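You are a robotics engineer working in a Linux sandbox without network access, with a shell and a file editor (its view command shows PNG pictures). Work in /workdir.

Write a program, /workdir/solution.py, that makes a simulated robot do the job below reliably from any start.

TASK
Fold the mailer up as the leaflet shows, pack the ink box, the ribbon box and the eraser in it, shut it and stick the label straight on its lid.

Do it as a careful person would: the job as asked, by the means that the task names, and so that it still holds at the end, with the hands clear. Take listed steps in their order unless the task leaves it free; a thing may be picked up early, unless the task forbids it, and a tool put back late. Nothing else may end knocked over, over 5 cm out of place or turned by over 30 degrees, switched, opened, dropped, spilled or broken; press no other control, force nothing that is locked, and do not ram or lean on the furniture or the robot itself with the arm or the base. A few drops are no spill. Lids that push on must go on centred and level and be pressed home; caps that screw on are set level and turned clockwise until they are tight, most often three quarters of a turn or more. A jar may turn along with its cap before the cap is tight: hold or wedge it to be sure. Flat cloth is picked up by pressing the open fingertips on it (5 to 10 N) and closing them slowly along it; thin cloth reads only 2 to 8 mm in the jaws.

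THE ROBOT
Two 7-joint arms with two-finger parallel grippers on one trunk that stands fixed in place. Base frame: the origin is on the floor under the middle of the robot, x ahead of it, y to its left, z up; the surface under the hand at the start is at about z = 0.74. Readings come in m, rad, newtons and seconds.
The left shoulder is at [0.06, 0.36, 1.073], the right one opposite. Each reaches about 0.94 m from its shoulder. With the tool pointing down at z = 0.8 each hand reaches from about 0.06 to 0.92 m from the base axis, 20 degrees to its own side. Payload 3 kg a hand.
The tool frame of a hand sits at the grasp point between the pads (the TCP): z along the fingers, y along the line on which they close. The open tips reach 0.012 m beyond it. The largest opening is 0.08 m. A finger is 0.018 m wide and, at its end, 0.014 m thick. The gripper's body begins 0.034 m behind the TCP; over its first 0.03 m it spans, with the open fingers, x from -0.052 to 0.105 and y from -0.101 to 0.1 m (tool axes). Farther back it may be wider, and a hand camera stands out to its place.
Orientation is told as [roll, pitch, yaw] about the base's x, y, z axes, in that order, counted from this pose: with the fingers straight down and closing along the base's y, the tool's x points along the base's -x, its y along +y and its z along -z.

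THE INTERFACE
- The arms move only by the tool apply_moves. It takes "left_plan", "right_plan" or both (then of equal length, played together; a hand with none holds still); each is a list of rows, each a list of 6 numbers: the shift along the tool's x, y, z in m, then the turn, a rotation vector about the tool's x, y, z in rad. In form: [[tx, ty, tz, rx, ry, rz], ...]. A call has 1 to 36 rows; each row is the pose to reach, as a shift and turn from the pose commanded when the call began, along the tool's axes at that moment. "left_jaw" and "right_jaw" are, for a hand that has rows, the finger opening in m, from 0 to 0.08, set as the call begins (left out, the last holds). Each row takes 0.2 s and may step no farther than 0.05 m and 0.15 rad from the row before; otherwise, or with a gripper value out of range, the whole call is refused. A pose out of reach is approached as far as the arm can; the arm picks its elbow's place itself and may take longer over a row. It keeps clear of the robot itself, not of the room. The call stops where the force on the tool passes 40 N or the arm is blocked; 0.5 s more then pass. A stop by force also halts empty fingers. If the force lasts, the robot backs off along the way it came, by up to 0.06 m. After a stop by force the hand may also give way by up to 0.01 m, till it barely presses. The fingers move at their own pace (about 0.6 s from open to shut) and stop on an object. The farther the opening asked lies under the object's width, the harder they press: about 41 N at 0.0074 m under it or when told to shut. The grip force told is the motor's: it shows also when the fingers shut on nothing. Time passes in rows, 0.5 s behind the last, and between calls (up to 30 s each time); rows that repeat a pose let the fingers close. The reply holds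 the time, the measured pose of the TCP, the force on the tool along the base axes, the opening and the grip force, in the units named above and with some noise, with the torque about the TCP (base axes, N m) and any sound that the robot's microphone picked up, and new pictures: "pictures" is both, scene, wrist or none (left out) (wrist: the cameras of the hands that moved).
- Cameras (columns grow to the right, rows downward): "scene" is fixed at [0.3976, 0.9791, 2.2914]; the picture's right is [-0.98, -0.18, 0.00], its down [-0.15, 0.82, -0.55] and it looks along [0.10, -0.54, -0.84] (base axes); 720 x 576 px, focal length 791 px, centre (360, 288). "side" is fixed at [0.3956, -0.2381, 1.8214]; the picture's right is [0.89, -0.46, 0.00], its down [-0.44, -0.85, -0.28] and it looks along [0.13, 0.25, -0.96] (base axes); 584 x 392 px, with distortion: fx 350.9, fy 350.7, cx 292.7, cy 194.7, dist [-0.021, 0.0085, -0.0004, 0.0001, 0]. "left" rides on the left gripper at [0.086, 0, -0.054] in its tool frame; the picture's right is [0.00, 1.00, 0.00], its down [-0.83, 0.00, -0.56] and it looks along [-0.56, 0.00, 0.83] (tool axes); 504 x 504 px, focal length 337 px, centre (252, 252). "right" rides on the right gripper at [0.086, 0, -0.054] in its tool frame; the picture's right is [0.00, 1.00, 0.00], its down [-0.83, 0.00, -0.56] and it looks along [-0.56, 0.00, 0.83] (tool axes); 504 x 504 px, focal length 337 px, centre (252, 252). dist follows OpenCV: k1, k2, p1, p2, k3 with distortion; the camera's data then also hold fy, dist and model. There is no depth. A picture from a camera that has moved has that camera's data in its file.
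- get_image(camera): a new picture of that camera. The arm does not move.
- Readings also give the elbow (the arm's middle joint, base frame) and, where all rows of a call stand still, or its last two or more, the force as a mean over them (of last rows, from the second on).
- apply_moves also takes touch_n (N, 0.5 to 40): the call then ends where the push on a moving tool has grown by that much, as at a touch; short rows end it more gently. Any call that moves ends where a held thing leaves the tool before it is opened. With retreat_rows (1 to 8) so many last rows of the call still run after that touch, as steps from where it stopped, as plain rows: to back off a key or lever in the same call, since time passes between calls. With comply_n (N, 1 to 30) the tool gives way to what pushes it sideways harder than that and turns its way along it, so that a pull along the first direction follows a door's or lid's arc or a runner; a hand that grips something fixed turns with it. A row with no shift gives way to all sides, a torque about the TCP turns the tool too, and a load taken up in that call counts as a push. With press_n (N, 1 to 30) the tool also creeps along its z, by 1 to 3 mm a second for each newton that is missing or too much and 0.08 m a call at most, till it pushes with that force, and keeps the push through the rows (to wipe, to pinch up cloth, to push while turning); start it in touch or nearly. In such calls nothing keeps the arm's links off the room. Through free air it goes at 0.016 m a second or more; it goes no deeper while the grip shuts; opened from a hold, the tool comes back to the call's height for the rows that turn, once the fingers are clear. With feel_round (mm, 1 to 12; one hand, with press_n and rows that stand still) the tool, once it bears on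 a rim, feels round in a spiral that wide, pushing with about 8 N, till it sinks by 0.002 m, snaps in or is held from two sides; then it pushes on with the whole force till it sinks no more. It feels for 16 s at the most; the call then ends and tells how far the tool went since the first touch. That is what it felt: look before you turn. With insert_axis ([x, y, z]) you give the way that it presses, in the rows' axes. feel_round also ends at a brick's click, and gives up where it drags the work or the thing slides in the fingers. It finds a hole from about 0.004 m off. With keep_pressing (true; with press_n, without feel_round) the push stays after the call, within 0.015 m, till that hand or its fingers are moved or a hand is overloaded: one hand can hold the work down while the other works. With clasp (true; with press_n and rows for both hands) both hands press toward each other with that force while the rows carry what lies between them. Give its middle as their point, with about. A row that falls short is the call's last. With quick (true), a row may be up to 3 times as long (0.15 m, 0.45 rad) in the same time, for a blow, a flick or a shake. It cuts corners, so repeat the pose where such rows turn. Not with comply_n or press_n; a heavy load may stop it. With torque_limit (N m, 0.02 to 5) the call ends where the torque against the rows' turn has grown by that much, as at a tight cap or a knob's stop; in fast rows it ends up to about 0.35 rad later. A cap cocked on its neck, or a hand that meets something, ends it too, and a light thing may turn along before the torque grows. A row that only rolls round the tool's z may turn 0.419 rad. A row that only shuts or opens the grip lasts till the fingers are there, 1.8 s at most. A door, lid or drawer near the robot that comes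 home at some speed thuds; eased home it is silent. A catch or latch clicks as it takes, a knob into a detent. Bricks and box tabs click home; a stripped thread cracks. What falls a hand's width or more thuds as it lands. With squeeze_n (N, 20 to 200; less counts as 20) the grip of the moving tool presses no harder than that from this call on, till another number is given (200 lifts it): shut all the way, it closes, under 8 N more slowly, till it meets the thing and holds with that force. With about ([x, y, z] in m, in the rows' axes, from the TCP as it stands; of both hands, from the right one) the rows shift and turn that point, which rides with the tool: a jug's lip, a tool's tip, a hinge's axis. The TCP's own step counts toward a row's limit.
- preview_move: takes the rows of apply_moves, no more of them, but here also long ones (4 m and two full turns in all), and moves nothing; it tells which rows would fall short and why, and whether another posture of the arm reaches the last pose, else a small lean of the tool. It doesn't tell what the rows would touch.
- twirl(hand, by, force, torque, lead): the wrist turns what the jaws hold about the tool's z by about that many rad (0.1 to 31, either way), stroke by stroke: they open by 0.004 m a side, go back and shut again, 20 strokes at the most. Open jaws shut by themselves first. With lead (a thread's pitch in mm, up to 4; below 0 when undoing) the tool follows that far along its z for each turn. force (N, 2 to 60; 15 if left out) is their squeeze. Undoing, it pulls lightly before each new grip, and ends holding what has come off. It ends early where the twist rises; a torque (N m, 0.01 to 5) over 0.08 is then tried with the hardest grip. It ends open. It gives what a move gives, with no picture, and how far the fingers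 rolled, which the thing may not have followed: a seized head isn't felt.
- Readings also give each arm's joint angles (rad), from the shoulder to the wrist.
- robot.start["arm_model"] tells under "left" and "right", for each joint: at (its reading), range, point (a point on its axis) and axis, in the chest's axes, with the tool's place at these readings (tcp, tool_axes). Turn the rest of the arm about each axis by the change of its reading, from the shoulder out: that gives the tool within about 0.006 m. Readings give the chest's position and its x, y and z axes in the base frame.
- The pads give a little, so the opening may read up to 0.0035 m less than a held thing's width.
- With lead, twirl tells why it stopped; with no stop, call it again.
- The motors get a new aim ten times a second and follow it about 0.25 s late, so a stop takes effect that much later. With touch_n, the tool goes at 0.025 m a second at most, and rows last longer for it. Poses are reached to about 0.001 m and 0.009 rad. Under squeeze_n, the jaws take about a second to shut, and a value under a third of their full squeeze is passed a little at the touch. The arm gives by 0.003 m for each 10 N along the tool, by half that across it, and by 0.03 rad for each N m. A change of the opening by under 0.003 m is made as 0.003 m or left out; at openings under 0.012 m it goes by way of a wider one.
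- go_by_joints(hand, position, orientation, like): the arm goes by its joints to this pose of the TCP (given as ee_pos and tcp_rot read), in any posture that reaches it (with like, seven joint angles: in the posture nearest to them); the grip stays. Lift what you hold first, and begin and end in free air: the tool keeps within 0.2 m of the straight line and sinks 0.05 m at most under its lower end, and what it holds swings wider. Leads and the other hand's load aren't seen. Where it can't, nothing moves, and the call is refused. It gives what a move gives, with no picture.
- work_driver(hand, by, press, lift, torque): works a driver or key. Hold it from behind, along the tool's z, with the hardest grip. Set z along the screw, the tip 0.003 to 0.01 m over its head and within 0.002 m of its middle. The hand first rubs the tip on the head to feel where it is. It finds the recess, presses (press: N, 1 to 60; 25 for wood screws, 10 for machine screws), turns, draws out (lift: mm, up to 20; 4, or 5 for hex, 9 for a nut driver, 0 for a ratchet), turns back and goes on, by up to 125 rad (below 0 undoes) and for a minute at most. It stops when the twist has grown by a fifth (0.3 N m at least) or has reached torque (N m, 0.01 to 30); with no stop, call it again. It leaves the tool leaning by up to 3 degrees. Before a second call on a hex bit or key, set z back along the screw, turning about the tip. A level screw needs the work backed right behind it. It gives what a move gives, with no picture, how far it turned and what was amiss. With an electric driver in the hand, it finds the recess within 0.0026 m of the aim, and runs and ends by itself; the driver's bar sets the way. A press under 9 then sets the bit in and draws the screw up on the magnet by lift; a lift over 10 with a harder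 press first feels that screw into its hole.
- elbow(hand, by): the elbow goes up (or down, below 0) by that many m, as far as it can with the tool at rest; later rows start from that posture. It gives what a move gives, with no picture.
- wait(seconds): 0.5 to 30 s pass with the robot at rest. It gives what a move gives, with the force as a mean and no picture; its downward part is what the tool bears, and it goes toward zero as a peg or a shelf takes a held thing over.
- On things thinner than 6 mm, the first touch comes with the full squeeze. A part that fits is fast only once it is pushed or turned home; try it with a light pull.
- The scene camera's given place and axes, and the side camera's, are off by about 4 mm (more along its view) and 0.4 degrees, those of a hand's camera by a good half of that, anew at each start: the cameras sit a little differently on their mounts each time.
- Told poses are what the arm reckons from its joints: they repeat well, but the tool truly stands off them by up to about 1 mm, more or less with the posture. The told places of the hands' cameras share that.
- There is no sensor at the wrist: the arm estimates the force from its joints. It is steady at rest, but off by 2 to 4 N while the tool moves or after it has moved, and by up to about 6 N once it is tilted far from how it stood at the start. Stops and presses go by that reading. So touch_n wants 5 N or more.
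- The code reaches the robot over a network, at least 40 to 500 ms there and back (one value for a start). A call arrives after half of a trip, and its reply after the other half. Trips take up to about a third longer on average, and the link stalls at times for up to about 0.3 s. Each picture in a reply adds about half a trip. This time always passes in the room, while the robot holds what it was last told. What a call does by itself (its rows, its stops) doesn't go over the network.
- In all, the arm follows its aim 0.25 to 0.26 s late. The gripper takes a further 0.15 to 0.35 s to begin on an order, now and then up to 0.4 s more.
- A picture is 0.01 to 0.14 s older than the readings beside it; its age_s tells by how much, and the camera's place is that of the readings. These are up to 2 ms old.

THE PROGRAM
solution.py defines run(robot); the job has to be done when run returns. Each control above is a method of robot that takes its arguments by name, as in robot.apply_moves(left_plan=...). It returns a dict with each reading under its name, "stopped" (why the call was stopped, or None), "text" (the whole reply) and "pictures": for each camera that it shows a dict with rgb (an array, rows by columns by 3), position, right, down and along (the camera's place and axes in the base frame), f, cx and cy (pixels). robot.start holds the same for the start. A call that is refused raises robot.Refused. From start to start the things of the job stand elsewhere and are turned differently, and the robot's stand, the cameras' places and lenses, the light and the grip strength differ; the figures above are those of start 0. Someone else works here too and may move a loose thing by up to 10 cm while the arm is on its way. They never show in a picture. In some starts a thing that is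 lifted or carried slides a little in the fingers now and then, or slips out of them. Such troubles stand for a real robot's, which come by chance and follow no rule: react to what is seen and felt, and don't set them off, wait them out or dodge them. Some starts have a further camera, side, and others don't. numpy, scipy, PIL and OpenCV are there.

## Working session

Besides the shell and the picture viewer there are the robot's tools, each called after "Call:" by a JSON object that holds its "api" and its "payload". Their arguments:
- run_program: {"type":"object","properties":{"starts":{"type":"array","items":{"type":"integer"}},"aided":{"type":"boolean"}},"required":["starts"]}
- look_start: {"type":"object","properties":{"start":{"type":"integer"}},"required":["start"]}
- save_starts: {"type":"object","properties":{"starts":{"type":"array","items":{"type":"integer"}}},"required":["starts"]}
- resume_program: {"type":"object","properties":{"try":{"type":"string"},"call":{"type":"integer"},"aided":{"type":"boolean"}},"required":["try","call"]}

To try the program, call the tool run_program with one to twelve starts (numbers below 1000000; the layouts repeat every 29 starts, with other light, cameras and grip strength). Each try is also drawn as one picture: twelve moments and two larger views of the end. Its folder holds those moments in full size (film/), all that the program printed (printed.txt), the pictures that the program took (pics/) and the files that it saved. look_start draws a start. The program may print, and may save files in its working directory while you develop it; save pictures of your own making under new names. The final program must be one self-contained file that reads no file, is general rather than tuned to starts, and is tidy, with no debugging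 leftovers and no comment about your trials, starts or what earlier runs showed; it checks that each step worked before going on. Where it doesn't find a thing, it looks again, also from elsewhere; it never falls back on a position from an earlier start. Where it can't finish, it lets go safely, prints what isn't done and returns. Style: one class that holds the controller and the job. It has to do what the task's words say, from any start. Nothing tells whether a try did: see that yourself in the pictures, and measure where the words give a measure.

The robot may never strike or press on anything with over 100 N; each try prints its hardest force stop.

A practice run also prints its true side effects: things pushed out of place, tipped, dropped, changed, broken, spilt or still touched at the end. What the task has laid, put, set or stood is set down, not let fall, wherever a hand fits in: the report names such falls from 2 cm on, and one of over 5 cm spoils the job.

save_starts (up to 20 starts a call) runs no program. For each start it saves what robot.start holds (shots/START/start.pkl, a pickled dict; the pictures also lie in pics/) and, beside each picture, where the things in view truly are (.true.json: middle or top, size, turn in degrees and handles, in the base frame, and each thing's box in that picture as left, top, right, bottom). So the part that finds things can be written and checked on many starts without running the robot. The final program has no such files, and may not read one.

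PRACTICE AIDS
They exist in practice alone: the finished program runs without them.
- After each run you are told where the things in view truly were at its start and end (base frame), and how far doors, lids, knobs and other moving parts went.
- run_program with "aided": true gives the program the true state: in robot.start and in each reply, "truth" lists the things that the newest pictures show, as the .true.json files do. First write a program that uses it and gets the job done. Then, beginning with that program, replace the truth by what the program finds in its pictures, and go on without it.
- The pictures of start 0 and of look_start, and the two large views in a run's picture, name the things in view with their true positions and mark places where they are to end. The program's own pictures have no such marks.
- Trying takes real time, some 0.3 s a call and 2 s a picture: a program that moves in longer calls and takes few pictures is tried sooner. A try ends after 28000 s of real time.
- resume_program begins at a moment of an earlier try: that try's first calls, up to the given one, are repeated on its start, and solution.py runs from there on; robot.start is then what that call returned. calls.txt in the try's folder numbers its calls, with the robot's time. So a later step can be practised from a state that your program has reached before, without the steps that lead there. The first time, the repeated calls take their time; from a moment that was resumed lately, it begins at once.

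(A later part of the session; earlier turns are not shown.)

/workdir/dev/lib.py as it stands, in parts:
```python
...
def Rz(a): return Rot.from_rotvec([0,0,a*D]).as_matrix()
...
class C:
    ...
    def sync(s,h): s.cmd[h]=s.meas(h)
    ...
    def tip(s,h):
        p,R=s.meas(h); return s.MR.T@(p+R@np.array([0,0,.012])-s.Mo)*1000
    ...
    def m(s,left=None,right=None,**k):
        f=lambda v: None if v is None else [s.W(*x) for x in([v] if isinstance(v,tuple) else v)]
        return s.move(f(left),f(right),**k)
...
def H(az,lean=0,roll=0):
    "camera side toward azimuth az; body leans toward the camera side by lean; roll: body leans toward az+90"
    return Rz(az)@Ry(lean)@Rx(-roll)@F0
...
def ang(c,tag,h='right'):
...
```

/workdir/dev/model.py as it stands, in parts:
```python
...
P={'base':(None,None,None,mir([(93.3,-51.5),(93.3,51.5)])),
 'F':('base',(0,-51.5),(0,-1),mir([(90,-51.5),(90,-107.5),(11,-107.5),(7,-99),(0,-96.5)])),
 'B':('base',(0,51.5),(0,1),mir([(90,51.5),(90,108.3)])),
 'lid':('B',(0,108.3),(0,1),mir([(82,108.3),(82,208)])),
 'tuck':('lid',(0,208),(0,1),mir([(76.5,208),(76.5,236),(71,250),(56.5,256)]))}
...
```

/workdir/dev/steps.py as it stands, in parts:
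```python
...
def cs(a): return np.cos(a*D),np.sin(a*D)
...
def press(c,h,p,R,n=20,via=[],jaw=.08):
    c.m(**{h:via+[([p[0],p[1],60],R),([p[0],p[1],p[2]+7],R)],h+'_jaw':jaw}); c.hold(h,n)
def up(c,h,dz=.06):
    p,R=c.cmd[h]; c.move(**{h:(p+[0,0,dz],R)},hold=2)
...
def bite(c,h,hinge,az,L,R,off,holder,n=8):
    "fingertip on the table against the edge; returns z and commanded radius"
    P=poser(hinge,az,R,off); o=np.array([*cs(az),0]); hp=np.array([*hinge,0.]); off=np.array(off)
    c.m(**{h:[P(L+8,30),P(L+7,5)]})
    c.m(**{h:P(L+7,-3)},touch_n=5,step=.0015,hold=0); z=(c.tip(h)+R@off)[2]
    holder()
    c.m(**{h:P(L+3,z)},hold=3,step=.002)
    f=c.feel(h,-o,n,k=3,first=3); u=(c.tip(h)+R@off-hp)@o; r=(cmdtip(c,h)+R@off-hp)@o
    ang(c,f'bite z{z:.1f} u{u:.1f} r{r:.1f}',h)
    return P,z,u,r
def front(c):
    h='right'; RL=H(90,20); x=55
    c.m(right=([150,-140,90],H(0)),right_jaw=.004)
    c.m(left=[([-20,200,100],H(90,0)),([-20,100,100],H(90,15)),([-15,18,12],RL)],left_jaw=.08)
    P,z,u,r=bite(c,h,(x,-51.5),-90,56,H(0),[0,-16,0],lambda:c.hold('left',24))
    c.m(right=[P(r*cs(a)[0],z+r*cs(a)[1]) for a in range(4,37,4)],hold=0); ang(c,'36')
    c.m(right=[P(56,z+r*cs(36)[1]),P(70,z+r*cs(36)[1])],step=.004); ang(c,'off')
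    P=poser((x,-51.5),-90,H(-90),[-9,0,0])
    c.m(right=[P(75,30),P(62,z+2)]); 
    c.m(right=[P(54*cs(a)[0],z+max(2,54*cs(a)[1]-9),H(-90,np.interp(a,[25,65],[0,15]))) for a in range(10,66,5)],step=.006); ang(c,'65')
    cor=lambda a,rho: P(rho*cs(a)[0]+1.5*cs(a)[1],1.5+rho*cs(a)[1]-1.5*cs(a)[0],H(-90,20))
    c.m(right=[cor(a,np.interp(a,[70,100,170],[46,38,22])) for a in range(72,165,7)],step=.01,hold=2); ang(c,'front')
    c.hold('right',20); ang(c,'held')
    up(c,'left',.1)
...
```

```bash
cd /workdir; echo -----; cat dev/model.py; echo ----; cat dev/mont.py dev/last.sh; ls; ls runs | tail -3; nproc
```

```text
-----
import numpy as np, cv2
from scipy.spatial.transform import Rotation as Rot
D=np.pi/180
def mir(p): return p+[(-x,y) for x,y in p[::-1]]
P={'base':(None,None,None,mir([(93.3,-51.5),(93.3,51.5)])),
 'F':('base',(0,-51.5),(0,-1),mir([(90,-51.5),(90,-107.5),(11,-107.5),(7,-99),(0,-96.5)])),
 'B':('base',(0,51.5),(0,1),mir([(90,51.5),(90,108.3)])),
 'lid':('B',(0,108.3),(0,1),mir([(82,108.3),(82,208)])),
 'tuck':('lid',(0,208),(0,1),mir([(76.5,208),(76.5,236),(71,250),(56.5,256)]))}
for n,s in(('L',-1),('R',1)):
    ear=[(90,105),(113,103.5),(136,89),(136,58),(132.5,54),(90,54)]
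    P[n+'fe']=('F',(s*90,0),(s,0),[(s*x,-y) for x,y in ear]); P[n+'be']=('B',(s*90,0),(s,0),[(s*x,y) for x,y in ear])
    P[n+'w']=('lid',(s*82,0),(s,0),[(s*x,y) for x,y in[(82,110.5),(100,117),(115,131),(128.5,153),(128.5,183),(82,199)]])
    q=lambda a,b,w0,w1:[(s*a,-w0),(s*b,-w1),(s*b,w1),(s*a,w0)]
    P[n+'o']=('base',(s*93.3,0),(s,0),q(93.3,150.4,52.5,52.5)); P[n+'t']=(n+'o',(s*150.4,0),(s,0),q(150.4,157.1,50,50)); P[n+'i']=(n+'t',(s*157.1,0),(s,0),q(157.1,210,48.5,45))
def frames(A):
    T={}
    for n,(par,hp,out,poly) in P.items():
        if par is None: T[n]=np.eye(4); continue
        ax=np.cross([*out,0],[0,0,1]); R=Rot.from_rotvec(ax*A.get(n,0)*D).as_matrix(); p=np.array([*hp,1.5])
        M=np.eye(4); M[:3,:3]=R; M[:3,3]=p-R@p; T[n]=T[par]@M
    return T
def pt(A,n,x,y,z=1.5): return (frames(A)[n]@[x,y,z,1])[:3]
def polys(A):
    T=frames(A); return {n:np.array([(T[n]@[x,y,1.5,1])[:3] for x,y in P[n][3]]) for n in P}
def hand(tip,R,op):
    "boxes in tool frame relative to the tip (z negative = up)"
    o=op/2; B={'palm':(-25,25,-101,101,-113,-47),'hous':(-52,-25,-18,18,-99,-59),'cam':(72,105,-17,17,-88,-52),'l7':(-42,42,-42,42,-260,-113)}
    for s in(1,-1):
        B['tip%d'%s]=(-9,9,*sorted((s*o,s*(o+14))),-18,0); B['fin%d'%s]=(-10,10,*sorted((s*o,s*(o+22))),-47,-18)
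    return {k:(np.array(tip,float),R,np.array(v,float).reshape(3,2)) for k,v in B.items()}
def corners(b):
    t,R,v=b; return np.array([t+R@[x,y,z] for x in v[0] for y in v[1] for z in v[2]])
def bdist(b,pts):
    t,R,v=b; q=(pts-t)@R; d=np.maximum(v[:,0]-q,q-v[:,1])
    return (np.linalg.norm(np.maximum(d,0),axis=1)+np.minimum(d.max(1),0)).min()
def samp(poly,n=9):
    c=poly.mean(0); E=np.concatenate([np.linspace(a,b,max(2,int(np.linalg.norm(a-b)/4))) for a,b in zip(poly,np.roll(poly,1,0))])
    return np.concatenate([c+(E-c)*f for f in np.linspace(.1,1,n)])
def bsamp(b):
    t,R,v=b; g=np.stack(np.meshgrid(*[np.linspace(*w,max(2,int((w[1]-w[0])/8))) for w in v]),-1).reshape(-1,3); return t+g@R.T
def near(A,hands,lim=4):
    out=[]; S={n:samp(p) for n,p in polys(A).items()}
    for hn,Hh in hands.items():
        for k,b in Hh.items():
            z=corners(b)[:,2].min()
            if z<lim and k[:3]!='tip': out.append(f'{hn}.{k}-table{z:.0f}')
            for n,s in S.items():
                d=bdist(b,s)-1.5
                if d<lim: out.append(f'{hn}.{k}-{n}:{d:.0f}')
    if len(hands)==2:
        a,b=hands.values()
        d=min((bdist(x,bsamp(y)),k,l) for k,x in a.items() for l,y in b.items())
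        if d[0]<12: out.append('HH %.0f %s %s'%d)
    return out
def draw(A,hands,views=((0,0),(-90,0),(-50,35)),S=1.0,W=400,Hh=300):
    ims=[]
    for az,el in views:
        v=np.array([np.cos(az*D)*np.cos(el*D),np.sin(az*D)*np.cos(el*D),np.sin(el*D)]); r=np.array([-np.sin(az*D),np.cos(az*D),0]); u=np.cross(v,r)
        im=np.full((Hh,W,3),255,np.uint8); c=np.array([0,40,90]); F=[]
        for n,p in polys(A).items(): F.append((p,(90,150,200)))
        for hn,h in hands.items():
            for b in h.values():
                C=corners(b)
                for f in((0,1,3,2),(4,5,7,6),(0,1,5,4),(2,3,7,6),(0,2,6,4),(1,3,7,5)): F.append((C[list(f)],(230,200,200) if hn[0]=='l' else (200,230,200)))
        for p,col in sorted(F,key=lambda f:f[0].mean(0)@v):
            q=np.int32(np.c_[W/2+S*(p-c)@r,Hh/2-S*(p-c)@u]); cv2.fillPoly(im,[q],col); cv2.polylines(im,[q],True,(0,0,0))
        for n,p in polys(A).items(): cv2.polylines(im,[np.int32(np.c_[W/2+S*(p-c)@r,Hh/2-S*(p-c)@u])],True,(0,0,160))
        ims.append(im)
    return np.hstack(ims)
----
import sys,glob,os
from PIL import Image,ImageDraw
# usage: mont.py pattern cols width [run]
runs=sorted(glob.glob('/workdir/runs/*'),key=lambda p:int(os.path.basename(p).split('_')[0]))
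d=runs[-1] if len(sys.argv)<5 else [r for r in runs if int(os.path.basename(r).split('_')[0])==int(sys.argv[4])][0]
fs=[]
for p in sys.argv[1].split(','): fs+=sorted(glob.glob(d+'/'+p+'.png'))
fs=[f for f in fs if '/000_' not in f]
n=int(sys.argv[2]); w=int(sys.argv[3]); ims=[Image.open(f).convert('RGB') for f in fs]
h=max(int(w*i.height/i.width) for i in ims)
W=Image.new('RGB',(w*n,h*((len(ims)+n-1)//n)))
for k,(f,i) in enumerate(zip(fs,ims)):
    i=i.resize((w,int(w*i.height/i.width)),Image.LANCZOS); ImageDraw.Draw(i).text((3,3),os.path.basename(f),fill=(255,255,0)); W.paste(i,(w*(k%n),h*(k//n)))
W.save('/workdir/tmp/a.png'); print(d,len(fs))
#!/bin/bash
d=$(ls -d /workdir/runs/* | tail -${1:-1} | head -1); echo $d; cat $d/printed.txt
dev
pics
runs
shots
solution.py
start0
tmp
026_start16
027_start16
028_start16
2
```

View /workdir/start0/pics/000_scene.png

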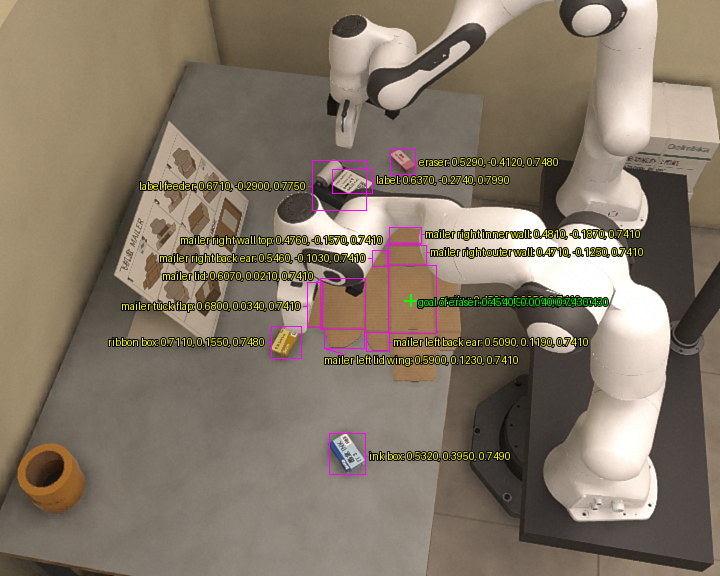

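```bash
cd /workdir; ls tmp pics | head -60; cat runs/028_start16/printed.txt; tail -5 runs/028_start16/log.txt | cut -c1-600
```

```text
pics:

tmp:
a.png
b.png
geo.py
m0.png
m12.png
m18.png
m24.png
m6.png
[6] !! [  54 -131    1] [ 0 -2 -1] M(0,0,1 y-85 t0)  STOP in row 6 (right hand): the force on the tool passed its limit at 40 N (the readings are from
[2] left_plan=21 l:[-200.1, 199.5, 179.7] F[0.7, -0.3, 1.0] o0.0 r:[149.9, 69.9, 300.5] F[-0.3, -0.9, -3.2] o0.0 | 
[3] right_plan=15 right_jaw=0.004 l:[-200.0, 199.4, 179.7] F[0.8, -1.8, 1.4] o0.0 r:[149.7, -140.1, 90.5] F[1.3, 1.6, -0.3] o3.9 | 
[4] left_plan=16 left_jaw=0.08 l:[-15.3, 17.4, 11.8] F[1.4, 0.6, -1.2] o80.0 r:[149.6, -140.1, 90.6] F[-0.1, 0.8, 0.2] o3.9 | 
[5] right_plan=6 l:[-15.7, 17.8, 12.1] F[0.6, 0.0, -1.3] o80.0 r:[54.0, -130.5, 5.0] F[0.1, -0.7, -0.8] o3.9 | 
[6] right_plan=6 touch_n=5 l:[-15.5, 17.6, 12.2] F[1.1, -0.5, -1.6] o80.0 r:[54.4, -131.0, 1.0] F[-0.4, -1.7, -1.0] o3.9 | stops so far: 1, the hardest at 40 N | stopped in row 6 (right hand): the force on the tool passed its limit at 40 N (the readings are from after the stop); the commanded pose is now the measured one
```

```bash
cd /workdir; python - <<'E'
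s=open('dev/steps.py').read()
s=s.replace("""    c.m(**{h:P(L+7,-3)},touch_n=5,step=.0015,hold=0); z=(c.tip(h)+R@off)[2]
""","""    c.stop=lambda:0; c.m(**{h:P(L+7,-3)},touch_n=5,step=.0015,hold=0); z=(c.tip(h)+R@off)[2]; del c.stop
    for k in('left','right'): c.sync(k)
""")
open('dev/steps.py','w').write(s)
E
```

```text
(no output)
```

Call:
{"api": "run_program", "payload": {"starts": [16], "aided": true}}

```text
start 16: the program ran to its end; ended at 53 s after 22 calls; force stops 1, the hardest at 43 N; side effects: mo box is still touched; mo box front is still touched; picture: runs/029_start16/film.png
truly, at the start (base frame, m): mailer middle [0.454, -0.014, 0.741], turned -85.0 degrees; ink box middle [0.584, 0.256, 0.749], turned -146.0 degrees; mailer inside top [0.458, -0.014, 0.743], turned -85.0 degrees; ribbon box middle [0.611, 0.391, 0.748], turned 67.0 degrees; eraser middle [0.57, -0.343, 0.748], turned -16.0 degrees; label middle [0.652, -0.262, 0.799], turned -79.0 degrees; label feeder middle [0.689, -0.254, 0.775], turned -79.0 degrees; mailer right lid wing middle [0.621, -0.103, 0.741], turned to 0.0 degrees (shut 90.0, open 0.0); mailer right back ear middle [0.542, -0.12, 0.741], turned to 0.0 degrees (shut 90.0, open 0.0); mailer right inner wall middle [0.469, -0.198, 0.741], turned to -0.0 degrees (shut 90.0, open 0.0); mailer left lid wing middle [0.604, 0.101, 0.741], turned to 0.0 degrees (shut 90.0, open 0.0); mailer right wall top middle [0.467, -0.168, 0.741], turned to -0.0 degrees (shut 90.0, open 0.0); leaflet middle [0.882, -0.057, 0.873], turned -95.0 degrees; mailer left back ear middle [0.523, 0.104, 0.741], turned to 0.0 degrees (shut 90.0, open 0.0); mailer right outer wall middle [0.464, -0.136, 0.741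], turned to -0.0 degrees (shut 90.0, open 0.0); mailer left inner wall middle [0.439, 0.17, 0.741], turned to -0.0 degrees (shut 90.0, open 0.0)
truly, at the end (base frame, m): mailer middle [0.459, -0.014, 0.741], turned -84.0 degrees; ink box middle [0.584, 0.256, 0.749], turned -146.0 degrees; mailer inside top [0.463, -0.014, 0.743], turned -84.0 degrees; ribbon box middle [0.611, 0.391, 0.748], turned 67.0 degrees; eraser middle [0.57, -0.343, 0.748], turned -16.0 degrees; label middle [0.652, -0.262, 0.799], turned -79.0 degrees; mailer front wall middle [0.432, -0.017, 0.756], turned to 148.7 degrees (shut 90.0, open 0.0); mailer right front ear middle [0.434, -0.124, 0.768], turned to -40.9 degrees (shut 90.0, open 0.0); mailer back wall middle [0.539, -0.006, 0.742], turned to 0.0 degrees (shut 90.0, open 0.0); mailer right outer wall middle [0.472, -0.135, 0.742], turned to 0.2 degrees (shut 90.0, open 0.0); mailer left front ear middle [0.413, 0.089, 0.768], turned to -40.9 degrees (shut 90.0, open 0.0); mailer left outer wall middle [0.447, 0.107, 0.742], turned to 0.0 degrees (shut 90.0, open 0.0); mailer right wall top middle [0.475, -0.167, 0.742], turned to -0.0 degrees (shut 90.0, open 0.0); mailer left back ear middle [0.526, 0.106, 0.742], turned to 0.0 degrees (shut 90.0, open 0.0); mailer right back ear middle [0.549, -0.118, 0.742], turned to 0.0 degrees (shut 90.0, open 0.0); mailer right inner wall middle [0.478, -0.198, 0.742], turned to -0.0 degrees (shut 90.0, open 0.0)
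truly, parts that move: mailer right lid wing turns from 90 (shut) to 0 (open) degrees: 0 at the start, 0 to 0 on the way, 0 at the end; mailer right back ear turns from 90 (shut) to 0 (open) degrees: 0 at the start, 0 to 0 on the way, 0 at the end; mailer right inner wall turns from 90 (shut) to 0 (open) degrees: -0 at the start, -0 to -0 on the way, -0 at the end; mailer left lid wing turns from 90 (shut) to 0 (open) degrees: 0 at the start, 0 to 0 on the way, 0 at the end; mailer right wall top turns from 90 (shut) to 0 (open) degrees: -0 at the start, -0 to -0 on the way, -0 at the end; mailer left back ear turns from 90 (shut) to 0 (open) degrees: 0 at the start, 0 to 0 on the way, 0 at the end; mailer right outer wall turns from 90 (shut) to 0 (open) degrees: -0 at the start, -0 to 0.2 on the way, 0.2 at the end; mailer left inner wall turns from 90 (shut) to 0 (open) degrees: -0 at the start, -0 to -0 on the way, -0 at the end
[14] bite z0.9 u54.8 r51.7 [  56 -122    1] [ 1 -8  1] M(1,1,1 y-85 t0)  
[15] 36 [  56 -113   30] [ 3 -8 -2] M(1,2,1 y-85 t0) F=30 
[16] off [  55 -138   32] [ 0  0 -1] M(1,2,1 y-85 t0) F=10 
[18] 65 [ 55 -85  39] [ 1 -5  2] M(1,3,1 y-85 t0) F=59 
[19] front [ 54 -37  16] [ 2 -1 22] M(1,3,1 y-85 t0) F=142 Lfe=-15 Rfe=-15 
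[22] !! [ 53 -33  13] [ 2  0 10] M(0,5,1 y-84 t0) F=149 Lfe=-41 Rfe=-41 STOP in row 3 (right hand): the force on the tool passed its limit at 43 N (the readings are from
```

```bash
cd /workdir; grep -h -E "=1[4-9][0-9]" runs/*/printed.txt | cut -c1-220 | head -20; tail -4 runs/029_start16/log.txt | cut -c1-400; ls runs/029_start16/film
```

```text
[16] fold140 t=36.5 r:[67.8, 168.0, 23.7] F[1.4, 1.4, 1.0] o0.0  M[0.393, -0.036, 0.742] y-96.0 t0 Rw=140
fold150 [ 64.3 167.5  19.5] [ 1. -1.  2.] Rw=147 
fold165 [ 60.6 168.2  12.1] [0. 0. 2.] Rw=162 
fold175 [ 59.5 168.    7. ] [0. 1. 3.] Rw=172 
[8] fold [ 59 168   7] [1 0 4] M(-1,2,2 y-96 t0) Rw=172 
[19] front [ 54 -37  16] [ 2 -1 22] M(1,3,1 y-85 t0) F=142 Lfe=-15 Rfe=-15 
[22] !! [ 53 -33  13] [ 2  0 10] M(0,5,1 y-84 t0) F=149 Lfe=-41 Rfe=-41 STOP in row 3 (right hand): the force on the tool passed its limit at 43 N (the readings are from
[19] right_plan=16 l:[-14.2, 20.1, 5.7] F[0.9, 0.1, 23.8] o80.0 r:[54.0, -37.0, 15.9] F[2.2, -0.8, 22.1] o3.9 | 
[20] right_plan=9 l:[-14.2, 20.1, 5.7] F[1.2, 0.2, 23.5] o80.0 r:[53.4, -35.3, 12.4] F[3.5, 3.4, 33.0] o3.9 | 
[21] right_plan=6 l:[-14.2, 20.1, 5.7] F[0.9, 0.2, 23.6] o80.0 r:[53.6, -34.1, 9.2] F[3.3, 6.6, 36.7] o3.9 | 
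[22] right_plan=6 l:[-14.4, 19.8, 6.2] F[0.2, -0.0, -1.0] o80.0 r:[52.6, -33.4, 13.0] F[1.7, 0.3, 10.2] o3.9 | stops so far: 1, the hardest at 43 N | stopped in row 3 (right hand): the force on the tool passed its limit at 43 N (the readings are from after the stop); the commanded pose is now the measured one
00_0s.png
01_2s.png
02_11s.png
03_16s.png
04_23s.png
05_29s.png
06_29s.png
07_34s.png
08_40s.png
09_48s.png
10_53s.png
11_53s.png
```

View /workdir/runs/029_start16/film.png

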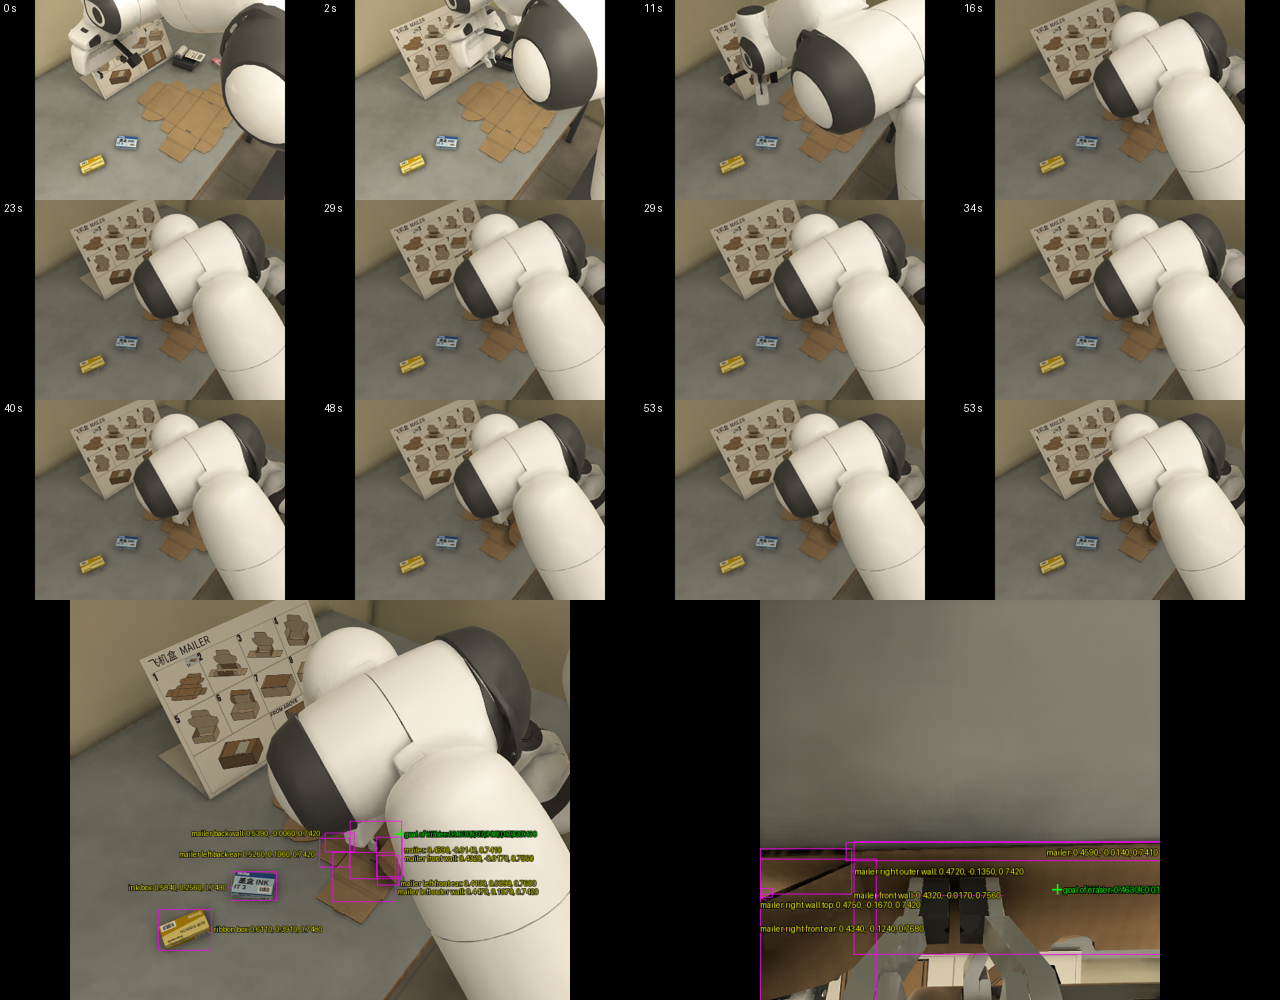

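```bash
cd /workdir
python - <<'E'
s=open('dev/steps.py').read()
i=s.index("    c.m(right=[cor(a,np.interp(a,[70,100,170]")
s=s[:i]+'''    c.m(right=[cor(a,np.interp(a,[70,100,140],[46,38,28])) for a in range(72,140,6)],step=.01,hold=2); ang(c,'front')
    c.m(right=[cor(a,np.interp(a,[70,100,140],[46,38,28])) for a in range(130,60,-10)]+[P(60,90,H(-90,10))]); ang(c,'rel')
    up(c,'left',.1)
def back(c):
    h='left'; x=-10; R=H(180); off=[0,-16,0]
    c.m(left=[([-60,200,100],H(135)),([x,285,60],R)],left_jaw=.004)
    c.m(right=[([0,-15,90],H(-90)),([0,-15,14],H(-90))],right_jaw=.08)
    P,z,u,r=bite(c,h,(x,51.5),90,206.5,R,off,lambda:c.hold('right',20),6)
    for A in((1,2,3,4,6,8,10,12,14),(17,20,23,26,29,32,35)):
        c.m(left=[P((r-a/20)*cs(a)[0],z+(r-a/20)*cs(a)[1]) for a in A],hold=0); ang(c,A[-1],h)
    c.m(left=[P(215,z+r*cs(35)[1]),P(220,60)],step=.02); ang(c,'off',h)
    c.m(left=[P(215,20)]+[P(203*cs(a)[0],max(6,203*cs(a)[1]-14)) for a in range(10,71,5)]); ang(c,'70',h)
    c.m(left=[P(203*cs(a)[0]+5,203*cs(a)[1]-14) for a in range(70,24,-5)]); ang(c,'off',h)
    up(c,'right',.09)
    press(c,'right',[178,0,3],H(0,12),24,via=[([178,-40,110],H(-45,10)),([178,0,100],H(0,12))],jaw=.07)
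    c.m(left=[P(203*cs(a)[0],203*cs(a)[1]-14) for a in range(25,81,5)]); ang(c,'80',h)
    cor=lambda a,rho=188: P(rho*cs(a)[0]+1.5*cs(a)[1],1.5+rho*cs(a)[1]-1.5*cs(a)[0])
    for A in((85,92,100,110),(120,130),(138,),(145,),(152,)):
        c.m(left=[cor(a) for a in A]); ang(c,A[-1],h)
    c.m(left=[cor(a) for a in range(140,59,-10)]+[P(120,230)]); ang(c,'rel',h)
'''
open('dev/steps.py','w').write(s)
E
```

```text
(no output)
```

Call:
{"api": "run_program", "payload": {"starts": [16], "aided": true}}

```text
start 16: the program ran to its end; ended at 59 s after 24 calls; force stops 1, the hardest at 40 N; side effects: none; picture: runs/030_start16/film.png
truly, at the start (base frame, m): mailer middle [0.454, -0.014, 0.741], turned -85.0 degrees; ink box middle [0.584, 0.256, 0.749], turned -146.0 degrees; mailer inside top [0.458, -0.014, 0.743], turned -85.0 degrees; ribbon box middle [0.611, 0.391, 0.748], turned 67.0 degrees; eraser middle [0.57, -0.343, 0.748], turned -16.0 degrees; label middle [0.652, -0.262, 0.799], turned -79.0 degrees; label feeder middle [0.689, -0.254, 0.775], turned -79.0 degrees; mailer right lid wing middle [0.621, -0.103, 0.741], turned to 0.0 degrees (shut 90.0, open 0.0); mailer right back ear middle [0.542, -0.12, 0.741], turned to 0.0 degrees (shut 90.0, open 0.0); mailer right inner wall middle [0.469, -0.198, 0.741], turned to -0.0 degrees (shut 90.0, open 0.0); mailer left lid wing middle [0.604, 0.101, 0.741], turned to 0.0 degrees (shut 90.0, open 0.0); mailer right wall top middle [0.467, -0.168, 0.741], turned to -0.0 degrees (shut 90.0, open 0.0); leaflet middle [0.882, -0.057, 0.873], turned -95.0 degrees; mailer left back ear middle [0.523, 0.104, 0.741], turned to 0.0 degrees (shut 90.0, open 0.0); mailer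 right outer wall middle [0.464, -0.136, 0.741], turned to -0.0 degrees (shut 90.0, open 0.0); mailer left inner wall middle [0.439, 0.17, 0.741], turned to -0.0 degrees (shut 90.0, open 0.0)
truly, at the end (base frame, m): mailer middle [0.456, -0.015, 0.742], turned -84.0 degrees; ink box middle [0.584, 0.256, 0.749], turned -146.0 degrees; mailer inside top [0.46, -0.014, 0.743], turned -84.0 degrees; ribbon box middle [0.611, 0.391, 0.748], turned 67.0 degrees; eraser middle [0.57, -0.343, 0.748], turned -16.0 degrees; label middle [0.652, -0.262, 0.799], turned -79.0 degrees; mailer front wall middle [0.393, -0.021, 0.767], turned to 66.1 degrees (shut 90.0, open 0.0); mailer tuck flap middle [0.688, 0.008, 0.742], turned to -0.0 degrees (shut 90.0, open 0.0); mailer back wall middle [0.536, -0.007, 0.742], turned to 0.0 degrees (shut 90.0, open 0.0); mailer right front ear middle [0.405, -0.133, 0.766], turned to 0.0 degrees (shut 90.0, open 0.0); mailer left front ear middle [0.383, 0.091, 0.766], turned to 0.0 degrees (shut 90.0, open 0.0); mailer lid middle [0.614, 0.001, 0.742], turned to -0.0 degrees (shut 90.0, open 0.0); mailer right outer wall middle [0.468, -0.136, 0.742], turned to 0.0 degrees (shut 90.0, open 0.0); mailer left outer wall middle [0.444, 0.107, 0.742], turned to 0.0 degrees (shut 90.0, open 0.0); mailer right back ear middle [0.545, -0.119, 0.742], turned to 0.0 degrees (shut 90.0, open 0.0); mailer left back ear middle [0.523, 0.105, 0.742], turned to 0.0 degrees (shut 90.0, open 0.0)
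truly, parts that move: mailer right lid wing turns from 90 (shut) to 0 (open) degrees: 0 at the start, 0 to 0 on the way, -0 at the end; mailer right back ear turns from 90 (shut) to 0 (open) degrees: 0 at the start, 0 to 0 on the way, 0 at the end; mailer right inner wall turns from 90 (shut) to 0 (open) degrees: -0 at the start, -0 to -0 on the way, -0 at the end; mailer left lid wing turns from 90 (shut) to 0 (open) degrees: 0 at the start, 0 to 0 on the way, -0 at the end; mailer right wall top turns from 90 (shut) to 0 (open) degrees: -0 at the start, -0 to -0 on the way, -0 at the end; mailer left back ear turns from 90 (shut) to 0 (open) degrees: 0 at the start, 0 to 0 on the way, 0 at the end; mailer right outer wall turns from 90 (shut) to 0 (open) degrees: -0 at the start, -0 to -0 on the way, 0 at the end; mailer left inner wall turns from 90 (shut) to 0 (open) degrees: -0 at the start, -0 to -0 on the way, -0 at the end
[14] bite z1.0 u54.5 r51.5 [  56 -122    1] [ 1 -8  1] M(1,1,1 y-85 t0)  
[15] 36 [  57 -113   30] [ 4 -8 -2] M(1,2,1 y-85 t0) F=31 
[16] off [  56 -138   32] [ 1  0 -1] M(1,2,1 y-85 t0) F=10 
[18] 65 [ 55 -85  39] [ 1 -4  2] M(1,3,1 y-84 t0) F=59 
[19] front [ 55 -40  21] [ 0 -2  7] M(1,3,1 y-84 t0) F=130 
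[20] rel [  56 -121   89] [ 0  2 -1] M(1,3,1 y-84 t0) F=66 
[24] !! [-10 281  13] [ 1  0 -1] M(1,2,2 y-84 t0) F=66 STOP in row 4 (left hand): the force on the tool passed its limit at 40 N (the readings are from
```

```bash
cd /workdir; tail -3 runs/030_start16/log.txt | cut -c1-420; python - <<'E'
s=open('dev/steps.py').read()
s=s.replace("c.m(**{h:[P(L+8,30),P(L+7,5)]})","c.m(**{h:[P(L+8,30),P(L+8,18),P(L+7,10),P(L+7,7),P(L+7,5)]})")
open('dev/steps.py','w').write(s)
E
cat > solution.py <<'E'
import sys; sys.path.insert(0,'/workdir/dev')
from steps import *
def run(robot):
    c=C(robot); c.Mo=np.array([.4565,-.0145,.74]); c.MR=Rz(-84.5)
    back(c)
E
sed -n 15,26p runs/030_start16/calls.txt | cut -c1-150
```

```text
[22] left_plan=16 left_jaw=0.004 l:[-9.6, 284.3, 59.7] F[0.1, -1.0, 0.0] o3.9 r:[55.8, -120.8, 88.5] F[-0.5, 0.7, -0.8] o3.9 | 
[23] right_plan=9 right_jaw=0.08 l:[-10.0, 284.6, 60.2] F[0.0, -2.1, -0.1] o3.9 r:[1.2, -15.4, 13.6] F[0.8, -0.1, -0.6] o80.0 | 
[24] left_plan=4 l:[-10.1, 281.5, 12.9] F[0.5, 0.5, -0.7] o3.9 r:[1.3, -15.1, 13.7] F[0.9, -0.6, -1.5] o80.0 | stops so far: 1, the hardest at 40 N | stopped in row 4 (left hand): the force on the tool passed its limit at 40 N (the readings are from after the stop); the commanded pose is now the measured one
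15 34.0 s apply_moves
16 36.3 s apply_moves
17 40.1 s apply_moves
18 43.5 s apply_moves
19 46.9 s apply_moves
20 49.7 s apply_moves
21 51.4 s apply_moves
22 55.3 s apply_moves
23 57.7 s apply_moves
24 59.1 s apply_moves
```

Call:
{"api": "resume_program", "payload": {"try": "030_start16", "call": 21, "aided": true}}

```text
start 16: the program ran to its end; ended at 119 s after 32 calls; force stops 0; side effects: mo box right inner is still touched; picture: runs/031_start16/film.png
truly, at the start (base frame, m): mailer middle [0.454, -0.014, 0.741], turned -85.0 degrees; ink box middle [0.584, 0.256, 0.749], turned -146.0 degrees; mailer inside top [0.458, -0.014, 0.743], turned -85.0 degrees; ribbon box middle [0.611, 0.391, 0.748], turned 67.0 degrees; eraser middle [0.57, -0.343, 0.748], turned -16.0 degrees; label middle [0.652, -0.262, 0.799], turned -79.0 degrees; label feeder middle [0.689, -0.254, 0.775], turned -79.0 degrees; mailer right lid wing middle [0.621, -0.103, 0.741], turned to 0.0 degrees (shut 90.0, open 0.0); mailer right back ear middle [0.542, -0.12, 0.741], turned to 0.0 degrees (shut 90.0, open 0.0); mailer right inner wall middle [0.469, -0.198, 0.741], turned to -0.0 degrees (shut 90.0, open 0.0); mailer left lid wing middle [0.604, 0.101, 0.741], turned to 0.0 degrees (shut 90.0, open 0.0); mailer right wall top middle [0.467, -0.168, 0.741], turned to -0.0 degrees (shut 90.0, open 0.0); leaflet middle [0.882, -0.057, 0.873], turned -95.0 degrees; mailer left back ear middle [0.523, 0.104, 0.741], turned to 0.0 degrees (shut 90.0, open 0.0); mailer right outer wall middle [0.464, -0.136, 0.741], turned to -0.0 degrees (shut 90.0, open 0.0); mailer left inner wall middle [0.439, 0.17, 0.741], turned to -0.0 degrees (shut 90.0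, open 0.0)
truly, at the end (base frame, m): mailer middle [0.456, -0.015, 0.742], turned -84.0 degrees; ink box middle [0.584, 0.256, 0.749], turned -146.0 degrees; mailer inside top [0.46, -0.014, 0.743], turned -84.0 degrees; ribbon box middle [0.611, 0.391, 0.748], turned 67.0 degrees; eraser middle [0.57, -0.343, 0.748], turned -16.0 degrees; label middle [0.652, -0.262, 0.799], turned -79.0 degrees; mailer right inner wall middle [0.474, -0.199, 0.741], turned to 0.5 degrees (shut 90.0, open 0.0); mailer right wall top middle [0.471, -0.168, 0.741], turned to -0.4 degrees (shut 90.0, open 0.0); mailer right outer wall middle [0.468, -0.136, 0.741], turned to -0.0 degrees (shut 90.0, open 0.0); mailer right front ear middle [0.405, -0.133, 0.766], turned to -0.0 degrees (shut 90.0, open 0.0); mailer right back ear middle [0.545, -0.119, 0.742], turned to 0.0 degrees (shut 90.0, open 0.0); mailer right lid wing middle [0.624, -0.102, 0.742], turned to 0.0 degrees (shut 90.0, open 0.0); mailer front wall middle [0.394, -0.021, 0.767], turned to 66.0 degrees (shut 90.0, open 0.0); mailer back wall middle [0.536, -0.007, 0.742], turned to 0.0 degrees (shut 90.0, open 0.0); label feeder middle [0.689, -0.254, 0.775], turned -79.0 degrees; mailer lid middle [0.614, 0.001, 0.742], turned to -0.0 degrees (shut 90.0, open 0.0)
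truly, parts that move: mailer right lid wing turns from 90 (shut) to 0 (open) degrees: 0 at the start, 0 to 0 on the way, 0 at the end; mailer right back ear turns from 90 (shut) to 0 (open) degrees: 0 at the start, 0 to 0 on the way, 0 at the end; mailer right inner wall turns from 90 (shut) to 0 (open) degrees: -0 at the start, -0 to 0.5 on the way, 0.5 at the end; mailer left lid wing turns from 90 (shut) to 0 (open) degrees: 0 at the start, 0 to 0 on the way, -0 at the end; mailer right wall top turns from 90 (shut) to 0 (open) degrees: -0 at the start, -0.4 to -0 on the way, -0.4 at the end; mailer left back ear turns from 90 (shut) to 0 (open) degrees: 0 at the start, 0 to 0 on the way, 0 at the end; mailer right outer wall turns from 90 (shut) to 0 (open) degrees: -0 at the start, -0 to -0 on the way, -0 at the end; mailer left inner wall turns from 90 (shut) to 0 (open) degrees: -0 at the start, -0 to -0 on the way, -0 at the end
[15] bite z5.6 u195.9 r196.5 [-10 263   6] [ 0 -1  1] M(-1,-0,1 y-85 t0) F=66 
[16] 14 [ -9 257  53] [0 0 0] M(-1,-0,1 y-85 t0) F=66 
[17] 35 [ -9 226 118] [ 0 -1 -1] M(-1,-0,1 y-85 t0) F=66 
[18] off [-10 287  60] [ 0 -2  0] M(-1,-0,1 y-85 t0) F=66 
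[19] 70 [ -9 137 178] [ 0  0 -1] M(-1,-0,1 y-85 t0) F=66 
[20] off [-10 256  72] [ 1 -1  0] M(-1,-0,1 y-85 t0) F=66 
[26] 80 [-10 103 187] [0 0 0] M(0,-1,2 y-84 t0) F=66 
[27] 110 [ -9   5 181] [0 0 0] M(0,-1,2 y-84 t0) F=66 
[28] 130 [ -9 -52 148] [ 0 -1  0] M(0,-1,2 y-84 t0) F=66 
[29] 138 [-10 -71 131] [ 0 -1  2] M(0,-1,2 y-84 t0) F=66 
[30] 145 [-10 -86 113] [-1  1  0] M(0,-1,2 y-84 t0) F=66 
[31] 152 [ -9 -98  93] [ 1 -1  0] M(0,-1,2 y-84 t0) F=66 
[32] rel [-10 188 231] [ 0  0 -1] M(0,-1,2 y-84 t0) F=66
```

```bash
cd /workdir; python - <<'E'
s=open('dev/steps.py').read()
i=s.index("    c.m(**{h:[P(L+8,30)"); j=s.index("    c.m(**{h:P(L+3,z)}")
s=s[:i]+'''    holder()
    c.m(**{h:[P(L+7,zz) for zz in(30,18,11,7,5,3.8,3,*np.arange(2.6,-1.7,-.3))]},hold=2); z=(c.tip(h)+R@off)[2]; ang(c,f'table z{z:.2f}',h)
'''+s[j:]
open('dev/steps.py','w').write(s)
E
```

```text
(no output)
```

Call:
{"api": "resume_program", "payload": {"try": "030_start16", "call": 21, "aided": true}}

```text
start 16: the program ran to its end; ended at 82 s after 13 calls; force stops 1, the hardest at 40 N; side effects: mo box is still touched; picture: runs/032_start16/film.png
truly, at the start (base frame, m): mailer middle [0.454, -0.014, 0.741], turned -85.0 degrees; ink box middle [0.584, 0.256, 0.749], turned -146.0 degrees; mailer inside top [0.458, -0.014, 0.743], turned -85.0 degrees; ribbon box middle [0.611, 0.391, 0.748], turned 67.0 degrees; eraser middle [0.57, -0.343, 0.748], turned -16.0 degrees; label middle [0.652, -0.262, 0.799], turned -79.0 degrees; label feeder middle [0.689, -0.254, 0.775], turned -79.0 degrees; mailer right lid wing middle [0.621, -0.103, 0.741], turned to 0.0 degrees (shut 90.0, open 0.0); mailer right back ear middle [0.542, -0.12, 0.741], turned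 to 0.0 degrees (shut 90.0, open 0.0); mailer right inner wall middle [0.469, -0.198, 0.741], turned to -0.0 degrees (shut 90.0, open 0.0); mailer left lid wing middle [0.604, 0.101, 0.741], turned to 0.0 degrees (shut 90.0, open 0.0); mailer right wall top middle [0.467, -0.168, 0.741], turned to -0.0 degrees (shut 90.0, open 0.0); leaflet middle [0.882, -0.057, 0.873], turned -95.0 degrees; mailer left back ear middle [0.523, 0.104, 0.741], turned to 0.0 degrees (shut 90.0, open 0.0); mailer right outer wall middle [0.464, -0.136, 0.741], turned to -0.0 degrees (shut 90.0, open 0.0); mailer left inner wall middle [0.439, 0.17, 0.741], turned to -0.0 degrees (shut 90.0, open 0.0)
truly, at the end (base frame, m): mailer middle [0.456, -0.014, 0.741], turned -84.0 degrees; ink box middle [0.584, 0.256, 0.749], turned -146.0 degrees; mailer inside top [0.46, -0.014, 0.743], turned -84.0 degrees; ribbon box middle [0.611, 0.391, 0.748], turned 67.0 degrees; eraser middle [0.57, -0.343, 0.748], turned -16.0 degrees; label middle [0.652, -0.262, 0.799], turned -79.0 degrees; mailer front wall middle [0.393, -0.02, 0.767], turned to 66.0 degrees (shut 90.0, open 0.0); mailer back wall middle [0.535, -0.006, 0.742], turned to 0.0 degrees (shut 90.0, open 0.0); mailer tuck flap middle [0.687, 0.009, 0.75], turned to 0.4 degrees (shut 90.0, open 0.0); mailer right front ear middle [0.404, -0.132, 0.766], turned to -0.0 degrees (shut 90.0, open 0.0); mailer right outer wall middle [0.468, -0.135, 0.742], turned to 0.0 degrees (shut 90.0, open 0.0); mailer left front ear middle [0.382, 0.092, 0.766], turned to 0.0 degrees (shut 90.0, open 0.0); mailer left outer wall middle [0.444, 0.107, 0.742], turned to 0.0 degrees (shut 90.0, open 0.0); mailer lid middle [0.613, 0.001, 0.745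], turned to 3.8 degrees (shut 90.0, open 0.0); mailer right back ear middle [0.545, -0.118, 0.742], turned to 0.0 degrees (shut 90.0, open 0.0); mailer left back ear middle [0.523, 0.105, 0.742], turned to 0.0 degrees (shut 90.0, open 0.0)
truly, parts that move: mailer right lid wing turns from 90 (shut) to 0 (open) degrees: 0 at the start, 0 to 0 on the way, -0 at the end; mailer right back ear turns from 90 (shut) to 0 (open) degrees: 0 at the start, 0 to 0 on the way, 0 at the end; mailer right inner wall turns from 90 (shut) to 0 (open) degrees: -0 at the start, -0 to -0 on the way, -0 at the end; mailer left lid wing turns from 90 (shut) to 0 (open) degrees: 0 at the start, 0 to 0 on the way, -0 at the end; mailer right wall top turns from 90 (shut) to 0 (open) degrees: -0 at the start, -0 to -0 on the way, -0 at the end; mailer left back ear turns from 90 (shut) to 0 (open) degrees: 0 at the start, 0 to 0 on the way, 0 at the end; mailer right outer wall turns from 90 (shut) to 0 (open) degrees: -0 at the start, -0 to -0 on the way, 0 at the end; mailer left inner wall turns from 90 (shut) to 0 (open) degrees: -0 at the start, -0 to -0 on the way, -0 at the end
[7] table z0.30 [-10 282   0] [ 0 -3  2] M(-1,-0,1 y-84 t0) F=66 
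[11] bite z0.3 u206.4 r204.0 [-10 274   2] [0 6 0] M(-1,-0,1 y-84 t0) F=66 
[12] 14 [-11 267  51] [-1  5  0] M(-1,-0,1 y-84 t0) B=8 F=66 lid=8 tuck=2 
[13] !! [-11 234 116] [0 0 1] M(-1,-0,2 y-84 t0) F=66 lid=4 STOP in row 7 (right hand): the force on the tool passed its limit at 40 N (the readings are from
```

```bash
cd /workdir; python - <<'E'
s=open('dev/steps.py').read()
i=s.index("    for A in((1,2,3,4,6,8"); j=s.index("    c.m(left=[P(215,20)]")
s=s[:i]+'''    r-=56.8; Q=lambda a,r: P(56.8+r*cs(a)[0],z+r*cs(a)[1])
    for A in((1,2,3,4,6,8,10,12,14),(16,18,20,22),(24,26,28)):
        c.m(left=[Q(a,r-a/40) for a in A],hold=0); ang(c,A[-1],h)
    c.m(left=[Q(a,r+(28-a)/2) for a in range(26,3,-3)]+[P(215,10)],step=.02); ang(c,'off',h)
'''+s[j:]
s=s.replace("[P(215,20)]+[P(203*cs(a)[0],max(6,203*cs(a)[1]-14)) for a in range(10,71,5)]","[P(215,5),P(205,4)]+[P(202*cs(a)[0],max(4,202*cs(a)[1]-14)) for a in (5,7,10,*range(15,71,5))]")
open('dev/steps.py','w').write(s)
E
```

```text
(no output)
```

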